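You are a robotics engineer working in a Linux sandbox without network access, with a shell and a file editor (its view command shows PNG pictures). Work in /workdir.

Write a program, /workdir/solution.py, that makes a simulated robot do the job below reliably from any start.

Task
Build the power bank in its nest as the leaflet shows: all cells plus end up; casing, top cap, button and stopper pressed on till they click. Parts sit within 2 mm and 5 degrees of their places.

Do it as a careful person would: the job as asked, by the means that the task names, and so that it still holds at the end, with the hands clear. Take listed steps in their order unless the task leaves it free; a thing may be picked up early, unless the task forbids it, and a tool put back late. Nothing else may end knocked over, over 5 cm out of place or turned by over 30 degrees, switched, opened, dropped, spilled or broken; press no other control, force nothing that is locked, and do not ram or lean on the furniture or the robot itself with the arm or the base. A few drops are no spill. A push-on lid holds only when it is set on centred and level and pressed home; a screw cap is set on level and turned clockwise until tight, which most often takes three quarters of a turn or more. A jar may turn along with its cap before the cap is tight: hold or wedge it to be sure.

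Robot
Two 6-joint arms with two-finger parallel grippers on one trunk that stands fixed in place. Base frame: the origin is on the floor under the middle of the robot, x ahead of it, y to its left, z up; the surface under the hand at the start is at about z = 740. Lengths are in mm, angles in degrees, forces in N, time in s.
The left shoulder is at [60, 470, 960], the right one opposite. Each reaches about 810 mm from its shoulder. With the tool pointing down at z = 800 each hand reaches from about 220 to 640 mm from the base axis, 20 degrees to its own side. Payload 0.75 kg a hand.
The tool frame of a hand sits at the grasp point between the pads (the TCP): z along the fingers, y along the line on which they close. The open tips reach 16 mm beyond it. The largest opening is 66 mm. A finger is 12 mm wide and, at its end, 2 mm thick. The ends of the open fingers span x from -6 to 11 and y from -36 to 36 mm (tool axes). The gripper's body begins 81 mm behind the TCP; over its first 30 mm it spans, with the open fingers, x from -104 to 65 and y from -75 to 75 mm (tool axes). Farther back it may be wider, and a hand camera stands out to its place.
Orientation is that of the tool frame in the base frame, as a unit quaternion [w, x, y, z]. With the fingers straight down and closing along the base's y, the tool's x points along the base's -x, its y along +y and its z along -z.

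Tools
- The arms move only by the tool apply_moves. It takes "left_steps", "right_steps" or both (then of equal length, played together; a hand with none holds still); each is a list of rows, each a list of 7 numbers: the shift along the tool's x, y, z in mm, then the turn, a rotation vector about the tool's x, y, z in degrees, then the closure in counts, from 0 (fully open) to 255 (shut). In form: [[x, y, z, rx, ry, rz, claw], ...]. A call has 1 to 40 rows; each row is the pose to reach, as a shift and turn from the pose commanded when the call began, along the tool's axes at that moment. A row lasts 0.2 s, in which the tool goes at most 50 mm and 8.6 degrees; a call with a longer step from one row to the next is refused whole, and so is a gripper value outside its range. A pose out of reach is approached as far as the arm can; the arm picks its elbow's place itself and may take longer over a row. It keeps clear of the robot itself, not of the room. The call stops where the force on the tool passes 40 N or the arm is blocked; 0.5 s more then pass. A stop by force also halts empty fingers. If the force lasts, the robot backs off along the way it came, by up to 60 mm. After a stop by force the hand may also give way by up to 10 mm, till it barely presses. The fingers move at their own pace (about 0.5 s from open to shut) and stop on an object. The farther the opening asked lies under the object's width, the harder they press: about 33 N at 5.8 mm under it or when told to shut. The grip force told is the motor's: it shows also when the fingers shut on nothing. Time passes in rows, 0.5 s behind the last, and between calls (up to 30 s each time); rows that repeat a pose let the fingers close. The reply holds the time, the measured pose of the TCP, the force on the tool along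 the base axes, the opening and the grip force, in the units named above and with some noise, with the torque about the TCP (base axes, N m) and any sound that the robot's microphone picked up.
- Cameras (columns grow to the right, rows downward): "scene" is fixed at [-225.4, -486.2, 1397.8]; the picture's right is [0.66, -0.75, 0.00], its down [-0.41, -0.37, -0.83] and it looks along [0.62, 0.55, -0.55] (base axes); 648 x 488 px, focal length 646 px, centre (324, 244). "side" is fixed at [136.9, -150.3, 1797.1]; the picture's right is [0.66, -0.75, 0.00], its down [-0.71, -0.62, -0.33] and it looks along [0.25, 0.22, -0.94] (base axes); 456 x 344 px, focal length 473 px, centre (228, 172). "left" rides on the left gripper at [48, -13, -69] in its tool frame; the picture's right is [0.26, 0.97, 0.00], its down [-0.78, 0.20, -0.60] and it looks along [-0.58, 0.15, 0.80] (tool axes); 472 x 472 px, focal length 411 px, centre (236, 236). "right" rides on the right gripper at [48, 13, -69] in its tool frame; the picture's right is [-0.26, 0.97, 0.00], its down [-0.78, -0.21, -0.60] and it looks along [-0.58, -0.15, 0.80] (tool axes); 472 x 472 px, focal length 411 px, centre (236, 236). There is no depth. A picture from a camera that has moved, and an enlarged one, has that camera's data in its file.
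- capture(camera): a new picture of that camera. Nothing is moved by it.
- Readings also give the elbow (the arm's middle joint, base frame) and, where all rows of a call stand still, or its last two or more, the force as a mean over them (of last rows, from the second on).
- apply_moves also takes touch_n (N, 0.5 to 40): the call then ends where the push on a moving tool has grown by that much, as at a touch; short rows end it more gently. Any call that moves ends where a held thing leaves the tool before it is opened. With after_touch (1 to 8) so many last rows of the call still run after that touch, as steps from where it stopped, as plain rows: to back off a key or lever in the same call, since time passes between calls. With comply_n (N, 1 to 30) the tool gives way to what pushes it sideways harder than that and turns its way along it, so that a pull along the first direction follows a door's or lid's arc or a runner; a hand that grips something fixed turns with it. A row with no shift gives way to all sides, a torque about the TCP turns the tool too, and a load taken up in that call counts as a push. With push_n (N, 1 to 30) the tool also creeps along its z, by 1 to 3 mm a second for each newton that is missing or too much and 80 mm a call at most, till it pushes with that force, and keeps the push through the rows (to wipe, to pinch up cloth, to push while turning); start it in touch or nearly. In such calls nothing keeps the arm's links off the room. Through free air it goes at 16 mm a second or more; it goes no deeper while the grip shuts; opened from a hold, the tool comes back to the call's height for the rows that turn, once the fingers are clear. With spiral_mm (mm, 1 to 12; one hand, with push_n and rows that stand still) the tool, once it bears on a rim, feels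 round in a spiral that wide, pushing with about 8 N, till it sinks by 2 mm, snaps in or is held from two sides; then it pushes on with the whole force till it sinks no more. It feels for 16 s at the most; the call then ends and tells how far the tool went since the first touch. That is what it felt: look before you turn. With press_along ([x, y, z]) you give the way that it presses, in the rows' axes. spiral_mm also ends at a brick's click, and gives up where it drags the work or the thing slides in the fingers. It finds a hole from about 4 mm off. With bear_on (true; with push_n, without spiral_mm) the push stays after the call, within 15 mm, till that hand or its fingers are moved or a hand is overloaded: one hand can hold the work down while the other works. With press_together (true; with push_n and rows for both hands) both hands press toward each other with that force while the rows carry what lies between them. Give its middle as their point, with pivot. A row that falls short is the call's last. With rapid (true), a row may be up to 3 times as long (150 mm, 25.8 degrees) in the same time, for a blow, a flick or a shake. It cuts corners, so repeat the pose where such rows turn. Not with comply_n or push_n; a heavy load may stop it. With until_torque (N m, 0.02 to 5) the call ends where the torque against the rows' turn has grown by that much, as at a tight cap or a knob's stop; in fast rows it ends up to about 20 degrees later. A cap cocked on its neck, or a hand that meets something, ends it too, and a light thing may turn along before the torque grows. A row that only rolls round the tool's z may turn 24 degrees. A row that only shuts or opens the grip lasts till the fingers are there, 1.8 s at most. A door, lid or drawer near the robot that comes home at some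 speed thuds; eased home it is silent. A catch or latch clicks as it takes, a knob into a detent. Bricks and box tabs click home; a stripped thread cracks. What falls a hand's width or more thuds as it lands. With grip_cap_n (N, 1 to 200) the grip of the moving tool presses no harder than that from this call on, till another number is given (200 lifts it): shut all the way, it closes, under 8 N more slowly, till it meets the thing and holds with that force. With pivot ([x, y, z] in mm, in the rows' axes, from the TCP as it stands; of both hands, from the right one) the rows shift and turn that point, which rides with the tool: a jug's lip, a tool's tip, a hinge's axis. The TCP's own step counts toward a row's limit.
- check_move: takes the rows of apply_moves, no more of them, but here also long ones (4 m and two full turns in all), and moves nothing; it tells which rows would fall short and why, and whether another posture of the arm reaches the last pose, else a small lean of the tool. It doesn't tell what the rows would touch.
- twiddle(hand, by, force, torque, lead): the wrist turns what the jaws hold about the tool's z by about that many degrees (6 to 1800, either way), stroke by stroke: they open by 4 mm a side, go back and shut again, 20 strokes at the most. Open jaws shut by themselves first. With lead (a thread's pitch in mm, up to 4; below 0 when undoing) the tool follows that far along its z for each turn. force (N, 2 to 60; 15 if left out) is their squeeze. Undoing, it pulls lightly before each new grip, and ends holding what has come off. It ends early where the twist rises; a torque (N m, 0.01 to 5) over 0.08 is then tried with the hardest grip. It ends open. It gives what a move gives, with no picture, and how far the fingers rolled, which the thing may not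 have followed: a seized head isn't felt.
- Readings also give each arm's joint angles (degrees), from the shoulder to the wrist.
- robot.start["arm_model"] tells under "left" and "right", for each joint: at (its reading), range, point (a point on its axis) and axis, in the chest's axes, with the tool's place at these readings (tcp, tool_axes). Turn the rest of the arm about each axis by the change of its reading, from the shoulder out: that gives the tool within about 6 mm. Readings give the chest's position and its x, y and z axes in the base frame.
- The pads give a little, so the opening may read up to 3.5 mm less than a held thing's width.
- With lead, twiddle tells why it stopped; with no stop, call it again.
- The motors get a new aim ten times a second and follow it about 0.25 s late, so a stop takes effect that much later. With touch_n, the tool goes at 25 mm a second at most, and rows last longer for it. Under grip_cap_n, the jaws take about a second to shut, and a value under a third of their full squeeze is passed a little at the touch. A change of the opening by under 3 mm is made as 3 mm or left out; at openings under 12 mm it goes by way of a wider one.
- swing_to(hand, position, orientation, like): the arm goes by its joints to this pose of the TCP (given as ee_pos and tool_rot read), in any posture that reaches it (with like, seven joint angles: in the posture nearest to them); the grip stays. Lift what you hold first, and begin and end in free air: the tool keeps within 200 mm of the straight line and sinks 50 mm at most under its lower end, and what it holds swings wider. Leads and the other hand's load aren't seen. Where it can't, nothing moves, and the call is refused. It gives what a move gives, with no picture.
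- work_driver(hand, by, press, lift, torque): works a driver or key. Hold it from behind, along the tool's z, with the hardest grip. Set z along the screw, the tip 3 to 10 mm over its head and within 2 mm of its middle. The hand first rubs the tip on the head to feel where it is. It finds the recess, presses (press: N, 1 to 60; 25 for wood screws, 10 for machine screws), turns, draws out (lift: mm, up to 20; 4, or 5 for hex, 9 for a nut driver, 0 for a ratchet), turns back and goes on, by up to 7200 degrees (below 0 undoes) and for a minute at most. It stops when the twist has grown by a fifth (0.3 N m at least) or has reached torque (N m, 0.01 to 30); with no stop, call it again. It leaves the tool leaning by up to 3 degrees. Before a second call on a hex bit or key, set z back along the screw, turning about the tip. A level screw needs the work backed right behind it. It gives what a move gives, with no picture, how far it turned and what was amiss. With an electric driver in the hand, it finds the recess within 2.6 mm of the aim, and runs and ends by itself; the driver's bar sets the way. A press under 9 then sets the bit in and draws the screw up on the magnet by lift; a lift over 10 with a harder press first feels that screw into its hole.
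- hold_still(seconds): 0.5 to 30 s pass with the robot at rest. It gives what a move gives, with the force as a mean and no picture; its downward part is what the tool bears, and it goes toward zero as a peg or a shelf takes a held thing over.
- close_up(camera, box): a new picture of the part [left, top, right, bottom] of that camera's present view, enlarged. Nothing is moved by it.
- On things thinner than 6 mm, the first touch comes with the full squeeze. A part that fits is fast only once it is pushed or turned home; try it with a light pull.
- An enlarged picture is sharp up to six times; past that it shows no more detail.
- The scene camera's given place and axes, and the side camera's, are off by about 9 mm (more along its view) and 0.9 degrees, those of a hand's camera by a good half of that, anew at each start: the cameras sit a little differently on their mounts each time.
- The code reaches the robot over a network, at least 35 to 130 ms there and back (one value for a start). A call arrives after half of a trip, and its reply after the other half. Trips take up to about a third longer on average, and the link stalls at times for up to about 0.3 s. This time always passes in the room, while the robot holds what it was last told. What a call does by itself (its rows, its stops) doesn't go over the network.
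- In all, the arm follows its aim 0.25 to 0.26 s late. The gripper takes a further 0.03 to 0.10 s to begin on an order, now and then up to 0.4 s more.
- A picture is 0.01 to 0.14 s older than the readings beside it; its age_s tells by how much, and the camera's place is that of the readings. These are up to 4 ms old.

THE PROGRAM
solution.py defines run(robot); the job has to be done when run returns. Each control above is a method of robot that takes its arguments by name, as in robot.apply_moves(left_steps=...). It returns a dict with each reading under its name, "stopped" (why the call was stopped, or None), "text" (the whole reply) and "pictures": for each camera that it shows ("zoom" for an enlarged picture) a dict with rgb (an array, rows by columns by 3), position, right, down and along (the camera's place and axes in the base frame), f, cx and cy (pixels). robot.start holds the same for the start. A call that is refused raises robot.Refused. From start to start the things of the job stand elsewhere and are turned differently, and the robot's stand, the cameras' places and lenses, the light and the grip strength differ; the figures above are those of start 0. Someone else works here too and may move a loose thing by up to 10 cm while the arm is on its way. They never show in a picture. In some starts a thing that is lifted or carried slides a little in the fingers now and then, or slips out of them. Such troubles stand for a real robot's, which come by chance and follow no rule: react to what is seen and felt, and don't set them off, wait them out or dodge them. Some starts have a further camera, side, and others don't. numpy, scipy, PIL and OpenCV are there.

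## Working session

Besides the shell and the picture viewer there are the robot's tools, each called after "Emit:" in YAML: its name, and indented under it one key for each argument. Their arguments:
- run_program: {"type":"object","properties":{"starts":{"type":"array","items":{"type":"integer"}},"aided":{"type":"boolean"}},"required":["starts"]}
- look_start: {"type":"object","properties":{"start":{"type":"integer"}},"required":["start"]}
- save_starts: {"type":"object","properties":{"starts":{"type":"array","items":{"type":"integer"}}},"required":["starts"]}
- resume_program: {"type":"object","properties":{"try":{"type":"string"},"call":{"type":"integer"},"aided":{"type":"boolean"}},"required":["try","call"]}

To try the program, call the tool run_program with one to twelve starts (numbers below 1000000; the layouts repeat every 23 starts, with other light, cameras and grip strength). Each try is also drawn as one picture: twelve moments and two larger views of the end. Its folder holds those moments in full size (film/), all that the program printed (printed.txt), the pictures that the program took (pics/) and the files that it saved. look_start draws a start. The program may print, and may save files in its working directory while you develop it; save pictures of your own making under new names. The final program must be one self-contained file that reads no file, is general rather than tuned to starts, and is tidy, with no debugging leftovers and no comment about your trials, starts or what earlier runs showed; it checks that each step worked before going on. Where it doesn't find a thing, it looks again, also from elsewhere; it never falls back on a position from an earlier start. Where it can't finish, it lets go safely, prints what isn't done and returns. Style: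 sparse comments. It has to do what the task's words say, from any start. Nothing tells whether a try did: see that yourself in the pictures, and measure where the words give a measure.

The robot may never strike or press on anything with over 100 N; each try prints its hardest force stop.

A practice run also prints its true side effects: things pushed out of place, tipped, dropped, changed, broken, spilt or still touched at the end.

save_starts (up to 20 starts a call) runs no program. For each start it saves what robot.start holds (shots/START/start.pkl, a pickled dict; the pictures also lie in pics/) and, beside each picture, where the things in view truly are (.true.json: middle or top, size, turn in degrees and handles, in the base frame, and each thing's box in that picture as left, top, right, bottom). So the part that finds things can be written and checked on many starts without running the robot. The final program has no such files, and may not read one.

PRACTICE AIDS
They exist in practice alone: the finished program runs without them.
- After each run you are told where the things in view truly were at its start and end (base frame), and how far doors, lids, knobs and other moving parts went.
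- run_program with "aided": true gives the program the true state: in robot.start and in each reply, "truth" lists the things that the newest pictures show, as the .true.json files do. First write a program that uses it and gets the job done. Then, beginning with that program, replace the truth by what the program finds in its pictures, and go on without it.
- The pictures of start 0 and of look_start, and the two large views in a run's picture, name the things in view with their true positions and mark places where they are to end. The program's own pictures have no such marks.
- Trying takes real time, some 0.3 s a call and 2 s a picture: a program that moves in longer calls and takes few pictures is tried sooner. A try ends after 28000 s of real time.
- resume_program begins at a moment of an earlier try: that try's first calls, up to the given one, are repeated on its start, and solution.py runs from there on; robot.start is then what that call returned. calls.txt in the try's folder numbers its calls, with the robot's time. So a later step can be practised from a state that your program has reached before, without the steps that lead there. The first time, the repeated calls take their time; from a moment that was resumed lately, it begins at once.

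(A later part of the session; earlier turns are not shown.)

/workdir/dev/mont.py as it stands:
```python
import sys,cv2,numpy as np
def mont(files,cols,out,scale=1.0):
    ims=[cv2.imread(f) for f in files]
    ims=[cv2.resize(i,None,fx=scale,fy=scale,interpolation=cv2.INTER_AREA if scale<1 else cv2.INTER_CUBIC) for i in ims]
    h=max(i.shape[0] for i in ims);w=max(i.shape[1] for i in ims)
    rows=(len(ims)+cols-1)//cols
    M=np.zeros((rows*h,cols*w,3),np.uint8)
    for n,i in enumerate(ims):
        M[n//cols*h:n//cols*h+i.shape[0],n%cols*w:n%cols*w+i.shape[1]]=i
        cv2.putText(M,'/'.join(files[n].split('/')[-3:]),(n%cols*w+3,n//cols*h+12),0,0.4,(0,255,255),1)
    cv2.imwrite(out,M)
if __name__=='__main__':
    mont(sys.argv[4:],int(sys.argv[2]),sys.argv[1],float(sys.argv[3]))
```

View /workdir/tmp/m1.png

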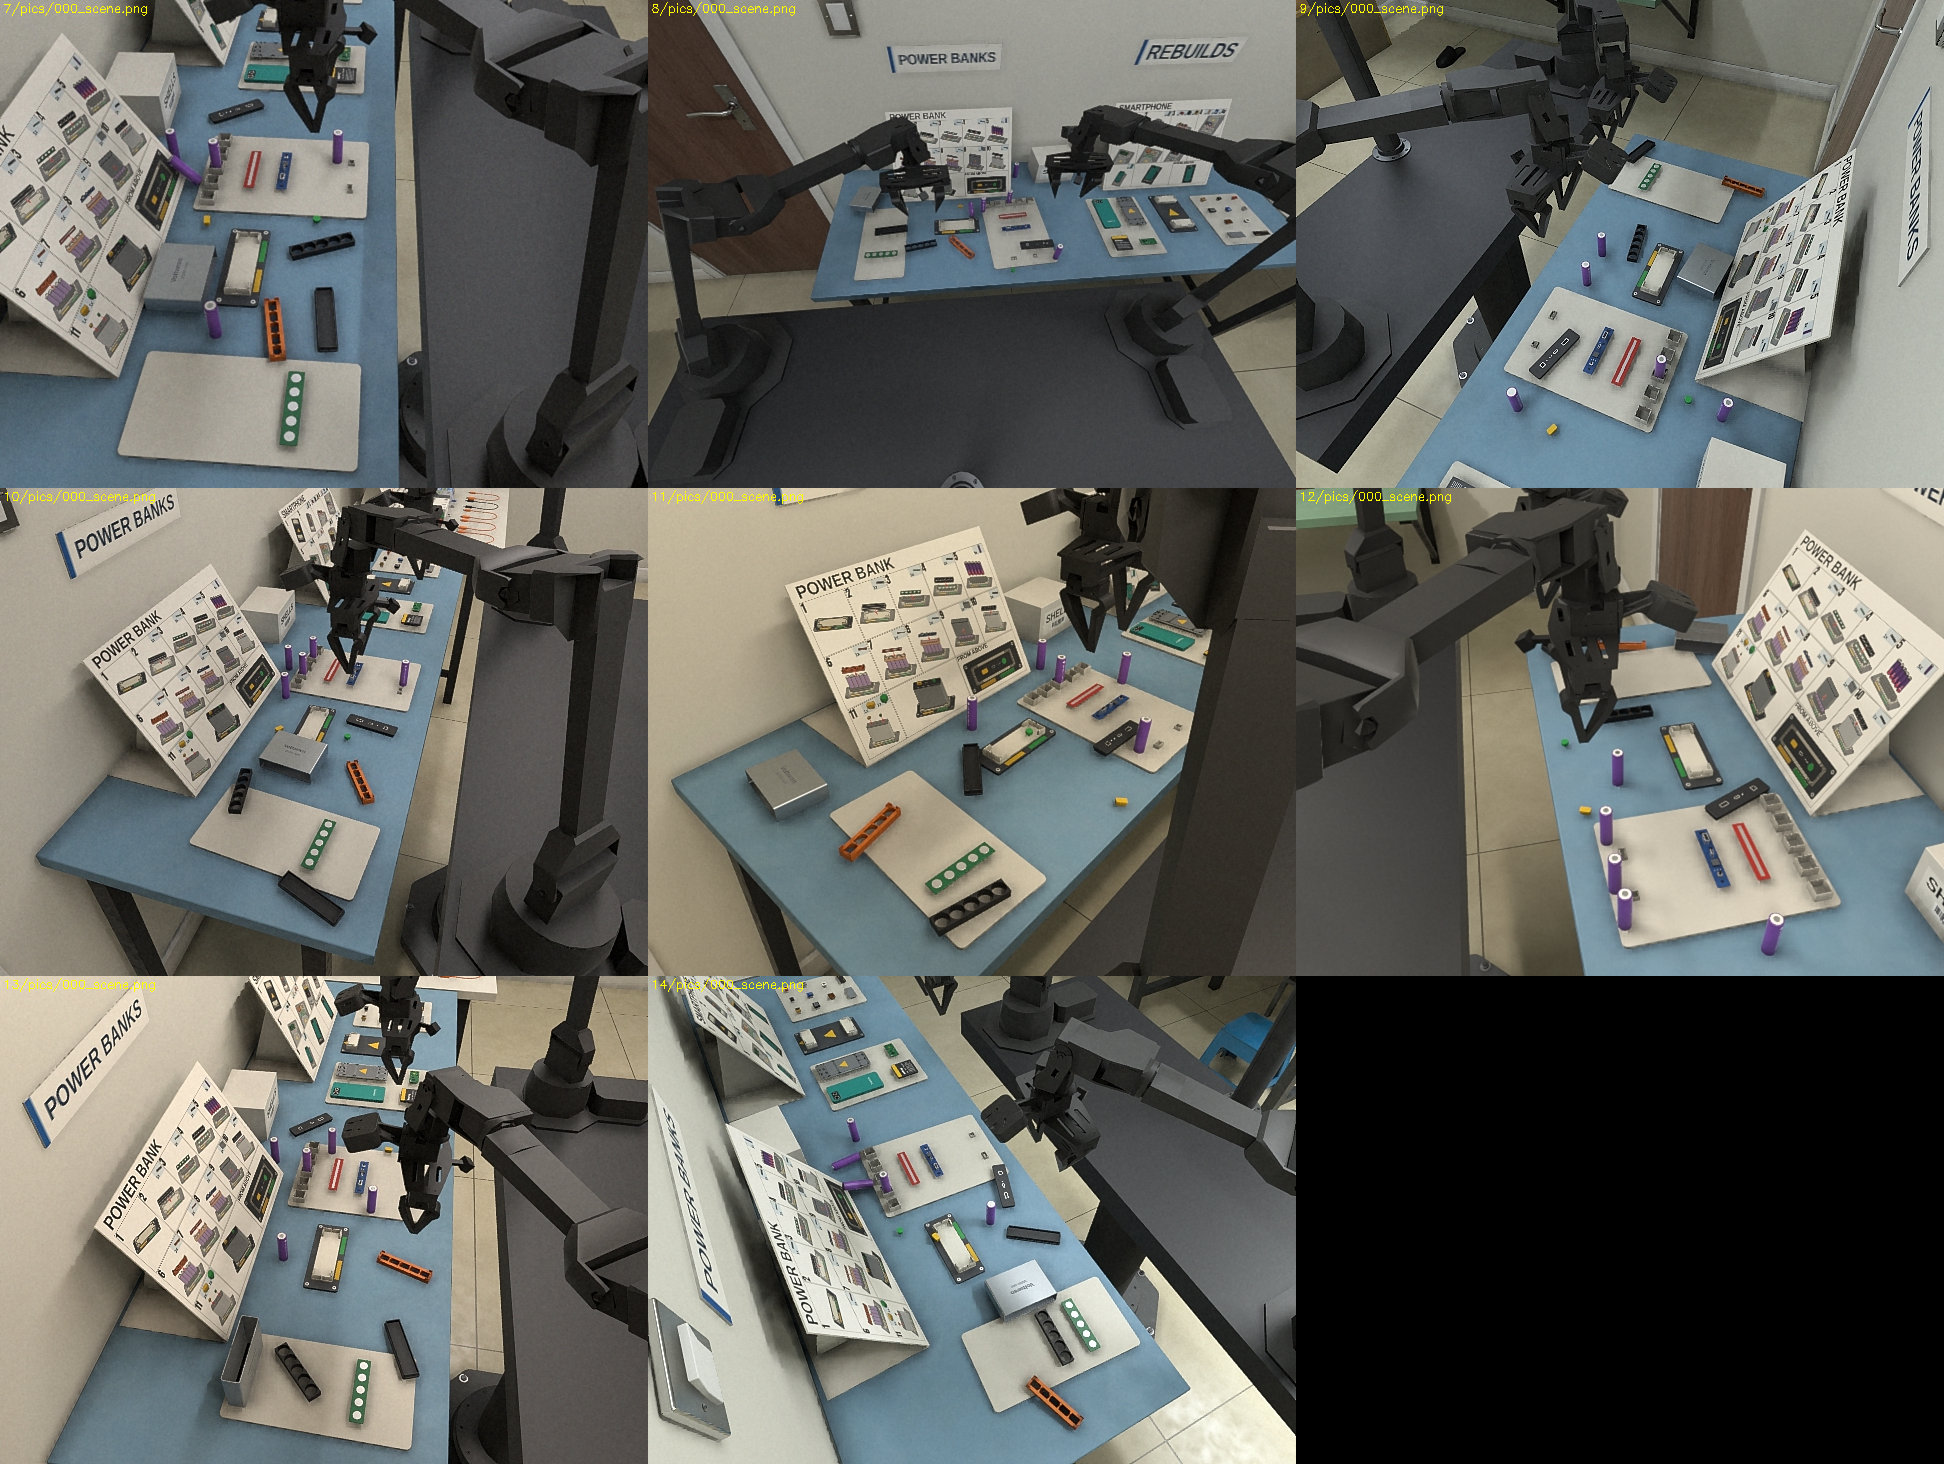

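View /workdir/tmp/m2.png

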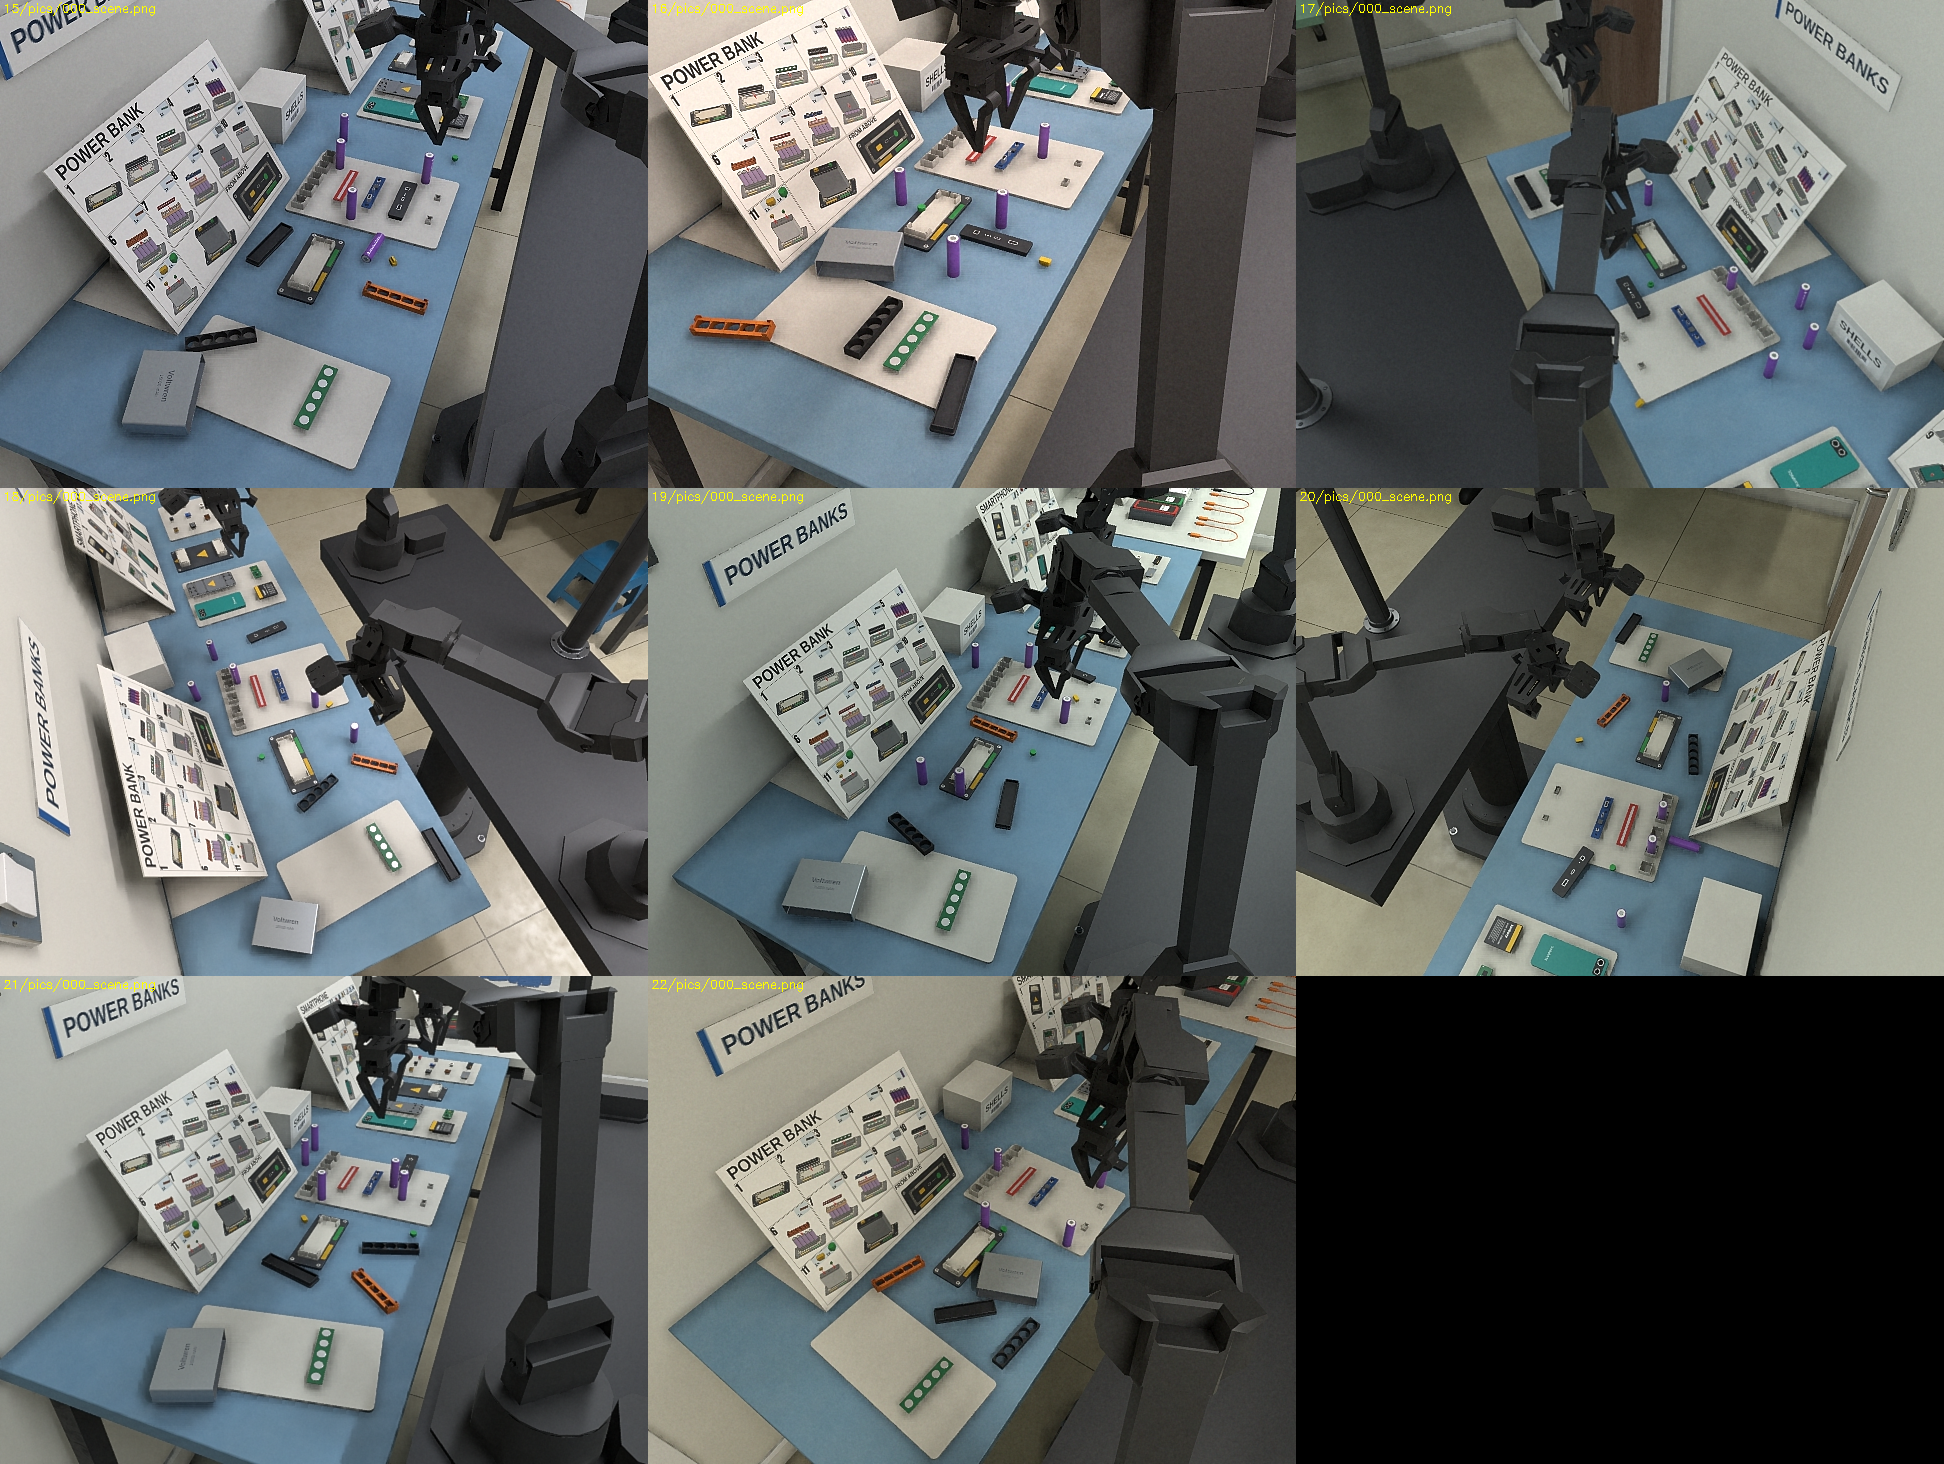

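```bash
cd /workdir; cat > solution.py <<'E'
import time, numpy as np
def run(robot):
    print([k for k in dir(robot) if not k.startswith('_')])
    t=time.time()
    r=robot.close_up(camera='scene',box=[0,10,280,275]); print(time.time()-t, r.keys(), r['text'])
    print({k:(v.shape if k=='rgb' else v) for k,v in r['pictures']['zoom'].items()})
    for b in ([20,50,130,150],[100,20,220,120],[60,120,170,210],[130,90,240,180],[100,170,220,260],[180,90,280,190],[240,180,340,260]):
        t=time.time(); r=robot.close_up(camera='scene',box=b); print(time.time()-t,r['time'] if 'time' in r else None, r['pictures']['zoom']['rgb'].shape)
    t=time.time()
    r=robot.apply_moves(left_steps=[[0,0,-10,0,0,0,0]]); print(time.time()-t, r.keys(), r['text'], list(r['pictures']))
    t=time.time()
    r=robot.hold_still(seconds=0.5); print(time.time()-t, r.keys(), r['text'], list(r['pictures']))
    r=robot.check_move(left_steps=[[0,0,100,0,0,0,0],[-600,0,100,0,0,0,0]]); print(r)
    print(robot.start.get('truth'))
E
```

```text
(no output)
```

Emit:
run_program:
  starts: [16]
  aided: true

```text
start 16: the program ran to its end; ended at 3 s after 11 calls; force stops 0; side effects: none; picture: runs/003_start16/film.png
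truly, at the start (base frame, mm): bottom cap middle [303.0, 275.0, 751.0], turned 102.0 degrees; green contact plate middle [386.0, 226.0, 754.0], turned -90.0 degrees; black cell holder middle [441.0, 226.0, 752.0], turned -90.0 degrees; round cell middle [403.0, 79.0, 772.0], turned -14.0 degrees; round cell middle [559.0, -43.0, 772.0], turned 16.0 degrees; round cell middle [388.0, -57.0, 772.0], turned 24.0 degrees; round cell middle [402.0, -278.0, 778.0], turned -62.0 degrees; round cell middle [535.0, -415.0, 772.0], turned 134.0 degrees; orange cell holder middle [600.0, 307.0, 752.0], turned -163.0 degrees; red contact plate middle [508.0, -245.0, 754.0], turned -90.0 degrees; control board middle [452.0, -245.0, 758.0], turned -90.0 degrees; outer casing middle [532.0, 115.0, 758.0], turned 21.0 degrees; top cap middle [378.0, -14.0, 745.0], turned 1.0 degrees; power button middle [513.0, -29.0, 752.0], turned -111.0 degrees; dust stopper middle [293.0, 3.0, 746.0], turned 1.0 degrees; cell mat middle [450.0, -245.0, 750.0], turned -90.0 degrees
truly, at the end (base frame, mm): bottom cap middle [303.0, 275.0, 751.0], turned 102.0 degrees; green contact plate middle [386.0, 226.0, 754.0], turned -90.0 degrees; black cell holder middle [441.0, 226.0, 752.0], turned -90.0 degrees; round cell middle [403.0, 79.0, 772.0], turned -14.0 degrees; round cell middle [559.0, -43.0, 772.0], turned 16.0 degrees; round cell middle [388.0, -57.0, 772.0], turned 24.0 degrees; round cell middle [402.0, -278.0, 778.0], turned -62.0 degrees; round cell middle [535.0, -415.0, 772.0], turned 134.0 degrees; orange cell holder middle [600.0, 307.0, 752.0], turned -163.0 degrees; red contact plate middle [508.0, -245.0, 754.0], turned -90.0 degrees; control board middle [452.0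, -245.0, 758.0], turned -90.0 degrees; outer casing middle [532.0, 115.0, 758.0], turned 21.0 degrees; top cap middle [378.0, -14.0, 745.0], turned 1.0 degrees; power button middle [513.0, -29.0, 752.0], turned -111.0 degrees; dust stopper middle [293.0, 3.0, 746.0], turned 1.0 degrees; cell mat middle [450.0, -245.0, 750.0], turned -90.0 degrees
.0], 'yaw': 1.0, 'tilt': 0, 'foot_top_z': [740.0, 752.0]}, {'name': 'cell mat', 'centre': [450.0, -245.0, 750.0], 'size': [205.0, 290.0, 20.0], 'yaw': -90.0, 'tilt': 0, 'foot_top_z': [740.0, 760.0]}], 'pictures': {}}
[{'name': 'bottom cap', 'centre': [303.0, 275.0, 751.0], 'size': [110.0, 29.0, 11.0], 'yaw': 102.0, 'tilt': 0, 'foot_top_z': [746.0, 757.0]}, {'name': 'green contact plate', 'centre': [386.0, 226.0, 754.0], 'size': [104.0, 22.0, 3.0], 'yaw': -90.0, 'tilt': 0, 'foot_top_z': [753.0, 756.0]}, {'name': 'black cell holder', 'centre': [441.0, 226.0, 752.0], 'size': [104.0, 22.0, 12.0], 'yaw': -90.0, 'tilt': 0, 'foot_top_z': [746.0, 758.0]}, {'name': 'round cell', 'centre': [403.0, 79.0, 772.0], 'size': [18.0, 18.0, 65.0], 'yaw': -14.0, 'tilt': 0, 'foot_top_z': [740.0, 805.0]}, {'name': 'round cell', 'centre': [559.0, -43.0, 772.0], 'size': [18.0, 18.0, 65.0], 'yaw': 16.0, 'tilt': 0, 'foot_top_z': [740.0, 805.0]}, {'name': 'round cell', 'centre': [388.0, -57.0, 772.0], 'size': [18.0, 18.0, 65.0], 'yaw': 24.0, 'tilt': 0, 'foot_top_z': [740.0, 805.0]}, {'name': 'round cell', 'centre': [402.0, -278.0, 778.0], 'size': [18.0, 18.0, 65.0], 'yaw': -62.0, 'tilt': 0, 'foot_top_z': [746.0, 811.0]}, {'name': 'round cell', 'centre': [535.0, -415.0, 772.0], 'size': [18.0, 18.0, 65.0], 'yaw': 134.0, 'tilt': 0, 'foot_top_z': [740.0, 805.0]}, {'name': 'orange cell holder', 'centre': [600.0, 307.0, 752.0], 'size': [104.0, 22.0, 15.0], 'yaw':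 -163.0, 'tilt': 11, 'foot_top_z': [740.0, 765.0]}, {'name': 'red contact plate', 'centre': [508.0, -245.0, 754.0], 'size': [100.0, 19.0, 2.0], 'yaw': -90.0, 'tilt': 0, 'foot_top_z': [753.0, 755.0]}, {'name': 'control board', 'centre': [452.0, -245.0, 758.0], 'size': [100.0, 19.0, 11.0], 'yaw': -90.0, 'tilt': 0, 'foot_top_z': [753.0, 764.0]}, {'name': 'outer casing', 'centre': [532.0, 115.0, 758.0], 'size': [110.0, 29.0, 82.0], 'yaw': 21.0, 'tilt': 93, 'foot_top_z': [740.0, 777.0]}, {'name': 'top cap', 'centre': [378.0, -14.0, 745.0], 'size': [110.0, 29.0, 10.0], 'yaw': 1.0, 'tilt': 0, 'foot_top_z': [740.0, 750.0]}, {'name': 'power button', 'centre': [513.0, -29.0, 752.0], 'size': [13.0, 13.0, 12.0], 'yaw': -111.0, 'tilt': 0, 'foot_top_z': [746.0, 758.0]}, {'name': 'dust stopper', 'centre': [293.0, 3.0, 746.0], 'size': [17.0, 10.0, 12.0], 'yaw': 1.0, 'tilt': 0, 'foot_top_z': [740.0, 752.0]}, {'name': 'cell mat', 'centre': [450.0, -245.0, 750.0], 'size': [205.0, 290.0, 20.0], 'yaw': -90.0, 'tilt': 0, 'foot_top_z': [740.0, 760.0]}]
```

```bash
cd /workdir; ls -R runs/003_start16; cut -c1-700 runs/003_start16/printed.txt | head -80; cat runs/003_start16/calls.txt
```

```text
runs/003_start16:
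calls.txt
film
film.png
pics
printed.txt
solution.py

runs/003_start16/film:
00_0s.png
01_0s.png
02_0s.png
03_0s.png
04_0s.png
05_0s.png
06_3s.png
07_3s.png
08_3s.png
09_3s.png
10_3s.png
11_3s.png

runs/003_start16/pics:
000_left.json
000_left.png
000_right.json
000_right.png
000_scene.json
000_scene.png
000_side.json
000_side.png
001_zoom.json
001_zoom.png
002_zoom.json
002_zoom.png
003_zoom.json
003_zoom.png
004_zoom.json
004_zoom.png
005_zoom.json
005_zoom.png
006_zoom.json
006_zoom.png
007_zoom.json
007_zoom.png
008_zoom.json
008_zoom.png
['Refused', 'start']
1.2280268669128418 dict_keys(['stopped', 'text', '1.84 times; it has an f, cx and cy of its own', 'truth', 'pictures']) 1.84 times; it has an f, cx and cy of its own
{'position': array([  81.6,  704.9, 1352.2]), 'right': array([-0.9078, -0.4195,  0.    ]), 'down': array([-0.2565,  0.5552, -0.7912]), 'along': array([ 0.3319, -0.7182, -0.6116]), 'f': 1193.1, 'cx': 596.6, 'cy': 430.9, 'age_s': 0.062, 'rgb': (488, 648, 3)}
0.5884819030761719 None (488, 648, 3)
0.5627002716064453 None (488, 648, 3)
0.6346569061279297 None (488, 648, 3)
0.5748720169067383 None (488, 648, 3)
0.5922691822052002 None (488, 648, 3)
0.644423246383667 None (488, 648, 3)
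0.6640443801879883 None (488, 648, 3)
0.5989062786102295 dict_keys(['stopped', 'text', 'time', 'left_ee_pos', 'left_tool_rot', 'left_contact_force', 'left_ft_torque', 'left_grip_width', 'left_gripper_force', 'left_joint angles', 'left_elbow', 'right_ee_pos', 'right_tool_rot', 'right_contact_force', 'right_ft_torque', 'right_grip_width', 'right_gripper_force', 'right_joint angles', 'right_elbow', "left joints allow a turn about the tool's z of", 'chest position', 'chest axes', 'truth', 'pictures']) time: 1.8
left_ee_pos: [329.6, 130.3, 1025.3]
left_tool_rot: [-0.005, -0.001, 1.0, 0.007]
left_contact_force: [-3.0, 2.9, -2.5]
left_ft_torque: [-0.16, -0.06, 0.01]
left_grip_width: 66.0
left_gripper_force: 0.0
left_joint angles: [51.6, 15.4, 0.0, 76.2, 0.0, 89.4, 51.6]
left_elbow: [144.9, 362.9, 1233.0]
right_ee_pos: [325.3, -139.9, 1003.8]
right_tool_rot: [-0.004, 0.0, 1.0, -0.004]
right_contact_force: [0.0, -0.5, -0.4]
right_ft_torque: [-0.01, -0.02, -0.03]
right_grip_width: 66.0
right_gripper_force: 0.0
right_joint angles: [51.2, 13.4, 0.0, 83.1, 0.0, 84.0, 51.1]
right_elbow: [139.9, -371.0, 1238.0]
left joints allow a turn about the tool's z of: [220.0, -120.0]
chest position: [0.1, -0.3, 960.1]
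chest axes: [[1.0, 0.0, 0.0], [0.0, 1.0, 0.0], [0.0, 0.0, 1.0]] []
0.6592972278594971 dict_keys(['stopped', 'text', 'time', 'left_ee_pos', 'left_tool_rot', 'left_contact_force', 'left_mean force', 'left_ft_torque', 'left_grip_width', 'left_gripper_force', 'left_joint angles', 'left_elbow', 'right_ee_pos', 'right_tool_rot', 'right_contact_force', 'right_mean force', 'right_ft_torque', 'right_grip_width', 'right_gripper_force', 'right_joint angles', 'right_elbow', 'chest position', 'chest axes', 'truth', 'pictures']) time: 2.9
left_ee_pos: [329.7, 130.2, 1025.6]
left_tool_rot: [-0.004, -0.001, 1.0, 0.007]
left_contact_force: [-1.9, 3.3, -2.4]
left_mean force: [-2.32, 3.35, -3.24]
left_ft_torque: [-0.15, -0.07, 0.0]
left_grip_width: 66.0
left_gripper_force: 0.0
left_joint angles: [51.6, 15.4, 0.0, 76.1, 0.0, 89.5, 51.6]
left_elbow: [144.9, 362.9, 1233.0]
right_ee_pos: [325.3, -139.9, 1003.8]
right_tool_rot: [-0.004, 0.0, 1.0, -0.004]
right_contact_force: [-0.6, -0.8, -0.4]
right_mean force: [-0.37, -0.76, -0.24]
right_ft_torque: [0.03, -0.04, 0.0]
right_grip_width: 66.0
right_gripper_force: 0.0
right_joint angles: [51.2, 13.4, 0.0, 83.1, 0.0, 84.0, 51.1]
right_elbow: [139.9, -371.0, 1238.0]
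chest position: [0.1, -0.3, 960.1]
chest axes: [[1.0, 0.0, 0.0], [0.0, 1.0, 0.0], [0.0, 0.0, 1.0]] []
{'stopped': None, 'text': 'left hand would fall short: row 2 (row 2: the arm is stretched; short by 400.0 mm and 0.0 degrees; no clear posture reaches the last pose from here)', 'left hand would fall short': 'row 2 (row 2: the arm is stretched; short by 400.0 mm and 0.0 degrees; no clear posture reaches the last pose from here)', 'truth': [{'name': 'bottom cap', 'centre': [303.0, 275.0, 751.0], 'size': [110.0, 29.0, 11.0], 'yaw': 102.0, 'tilt': 0, 'foot_top_z': [746.0, 757.0]}, {'name': 'green contact plate', 'centre': [386.0, 226.0, 754.0], 'size': [104.0, 22.0, 3.0], 'yaw': -90.0, 'tilt': 0, 'foot_top_z': [753.0, 756.0]}, {'name': 'black cell holder', 'centre': [441.0, 226.0, 752.0], 'size
[{'name': 'bottom cap', 'centre': [303.0, 275.0, 751.0], 'size': [110.0, 29.0, 11.0], 'yaw': 102.0, 'tilt': 0, 'foot_top_z': [746.0, 757.0]}, {'name': 'green contact plate', 'centre': [386.0, 226.0, 754.0], 'size': [104.0, 22.0, 3.0], 'yaw': -90.0, 'tilt': 0, 'foot_top_z': [753.0, 756.0]}, {'name': 'black cell holder', 'centre': [441.0, 226.0, 752.0], 'size': [104.0, 22.0, 12.0], 'yaw': -90.0, 'tilt': 0, 'foot_top_z': [746.0, 758.0]}, {'name': 'round cell', 'centre': [403.0, 79.0, 772.0], 'size': [18.0, 18.0, 65.0], 'yaw': -14.0, 'tilt': 0, 'foot_top_z': [740.0, 805.0]}, {'name': 'round cell', 'centre': [559.0, -43.0, 772.0], 'size': [18.0, 18.0, 65.0], 'yaw': 16.0, 'tilt': 0, 'foot_top_z': 
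1 0.1 s close_up
2 0.2 s close_up
3 0.3 s close_up
4 0.5 s close_up
5 0.6 s close_up
6 0.7 s close_up
7 0.8 s close_up
8 0.9 s close_up
9 1.8 s apply_moves
10 2.9 s hold_still
11 3.0 s check_move
```

```bash
cd /workdir; python3 dev/mont.py tmp/m1.png 3 1 runs/003_start16/pics/00{2,3,4,5,6,7}_zoom.png
```

```text
(no output)
```

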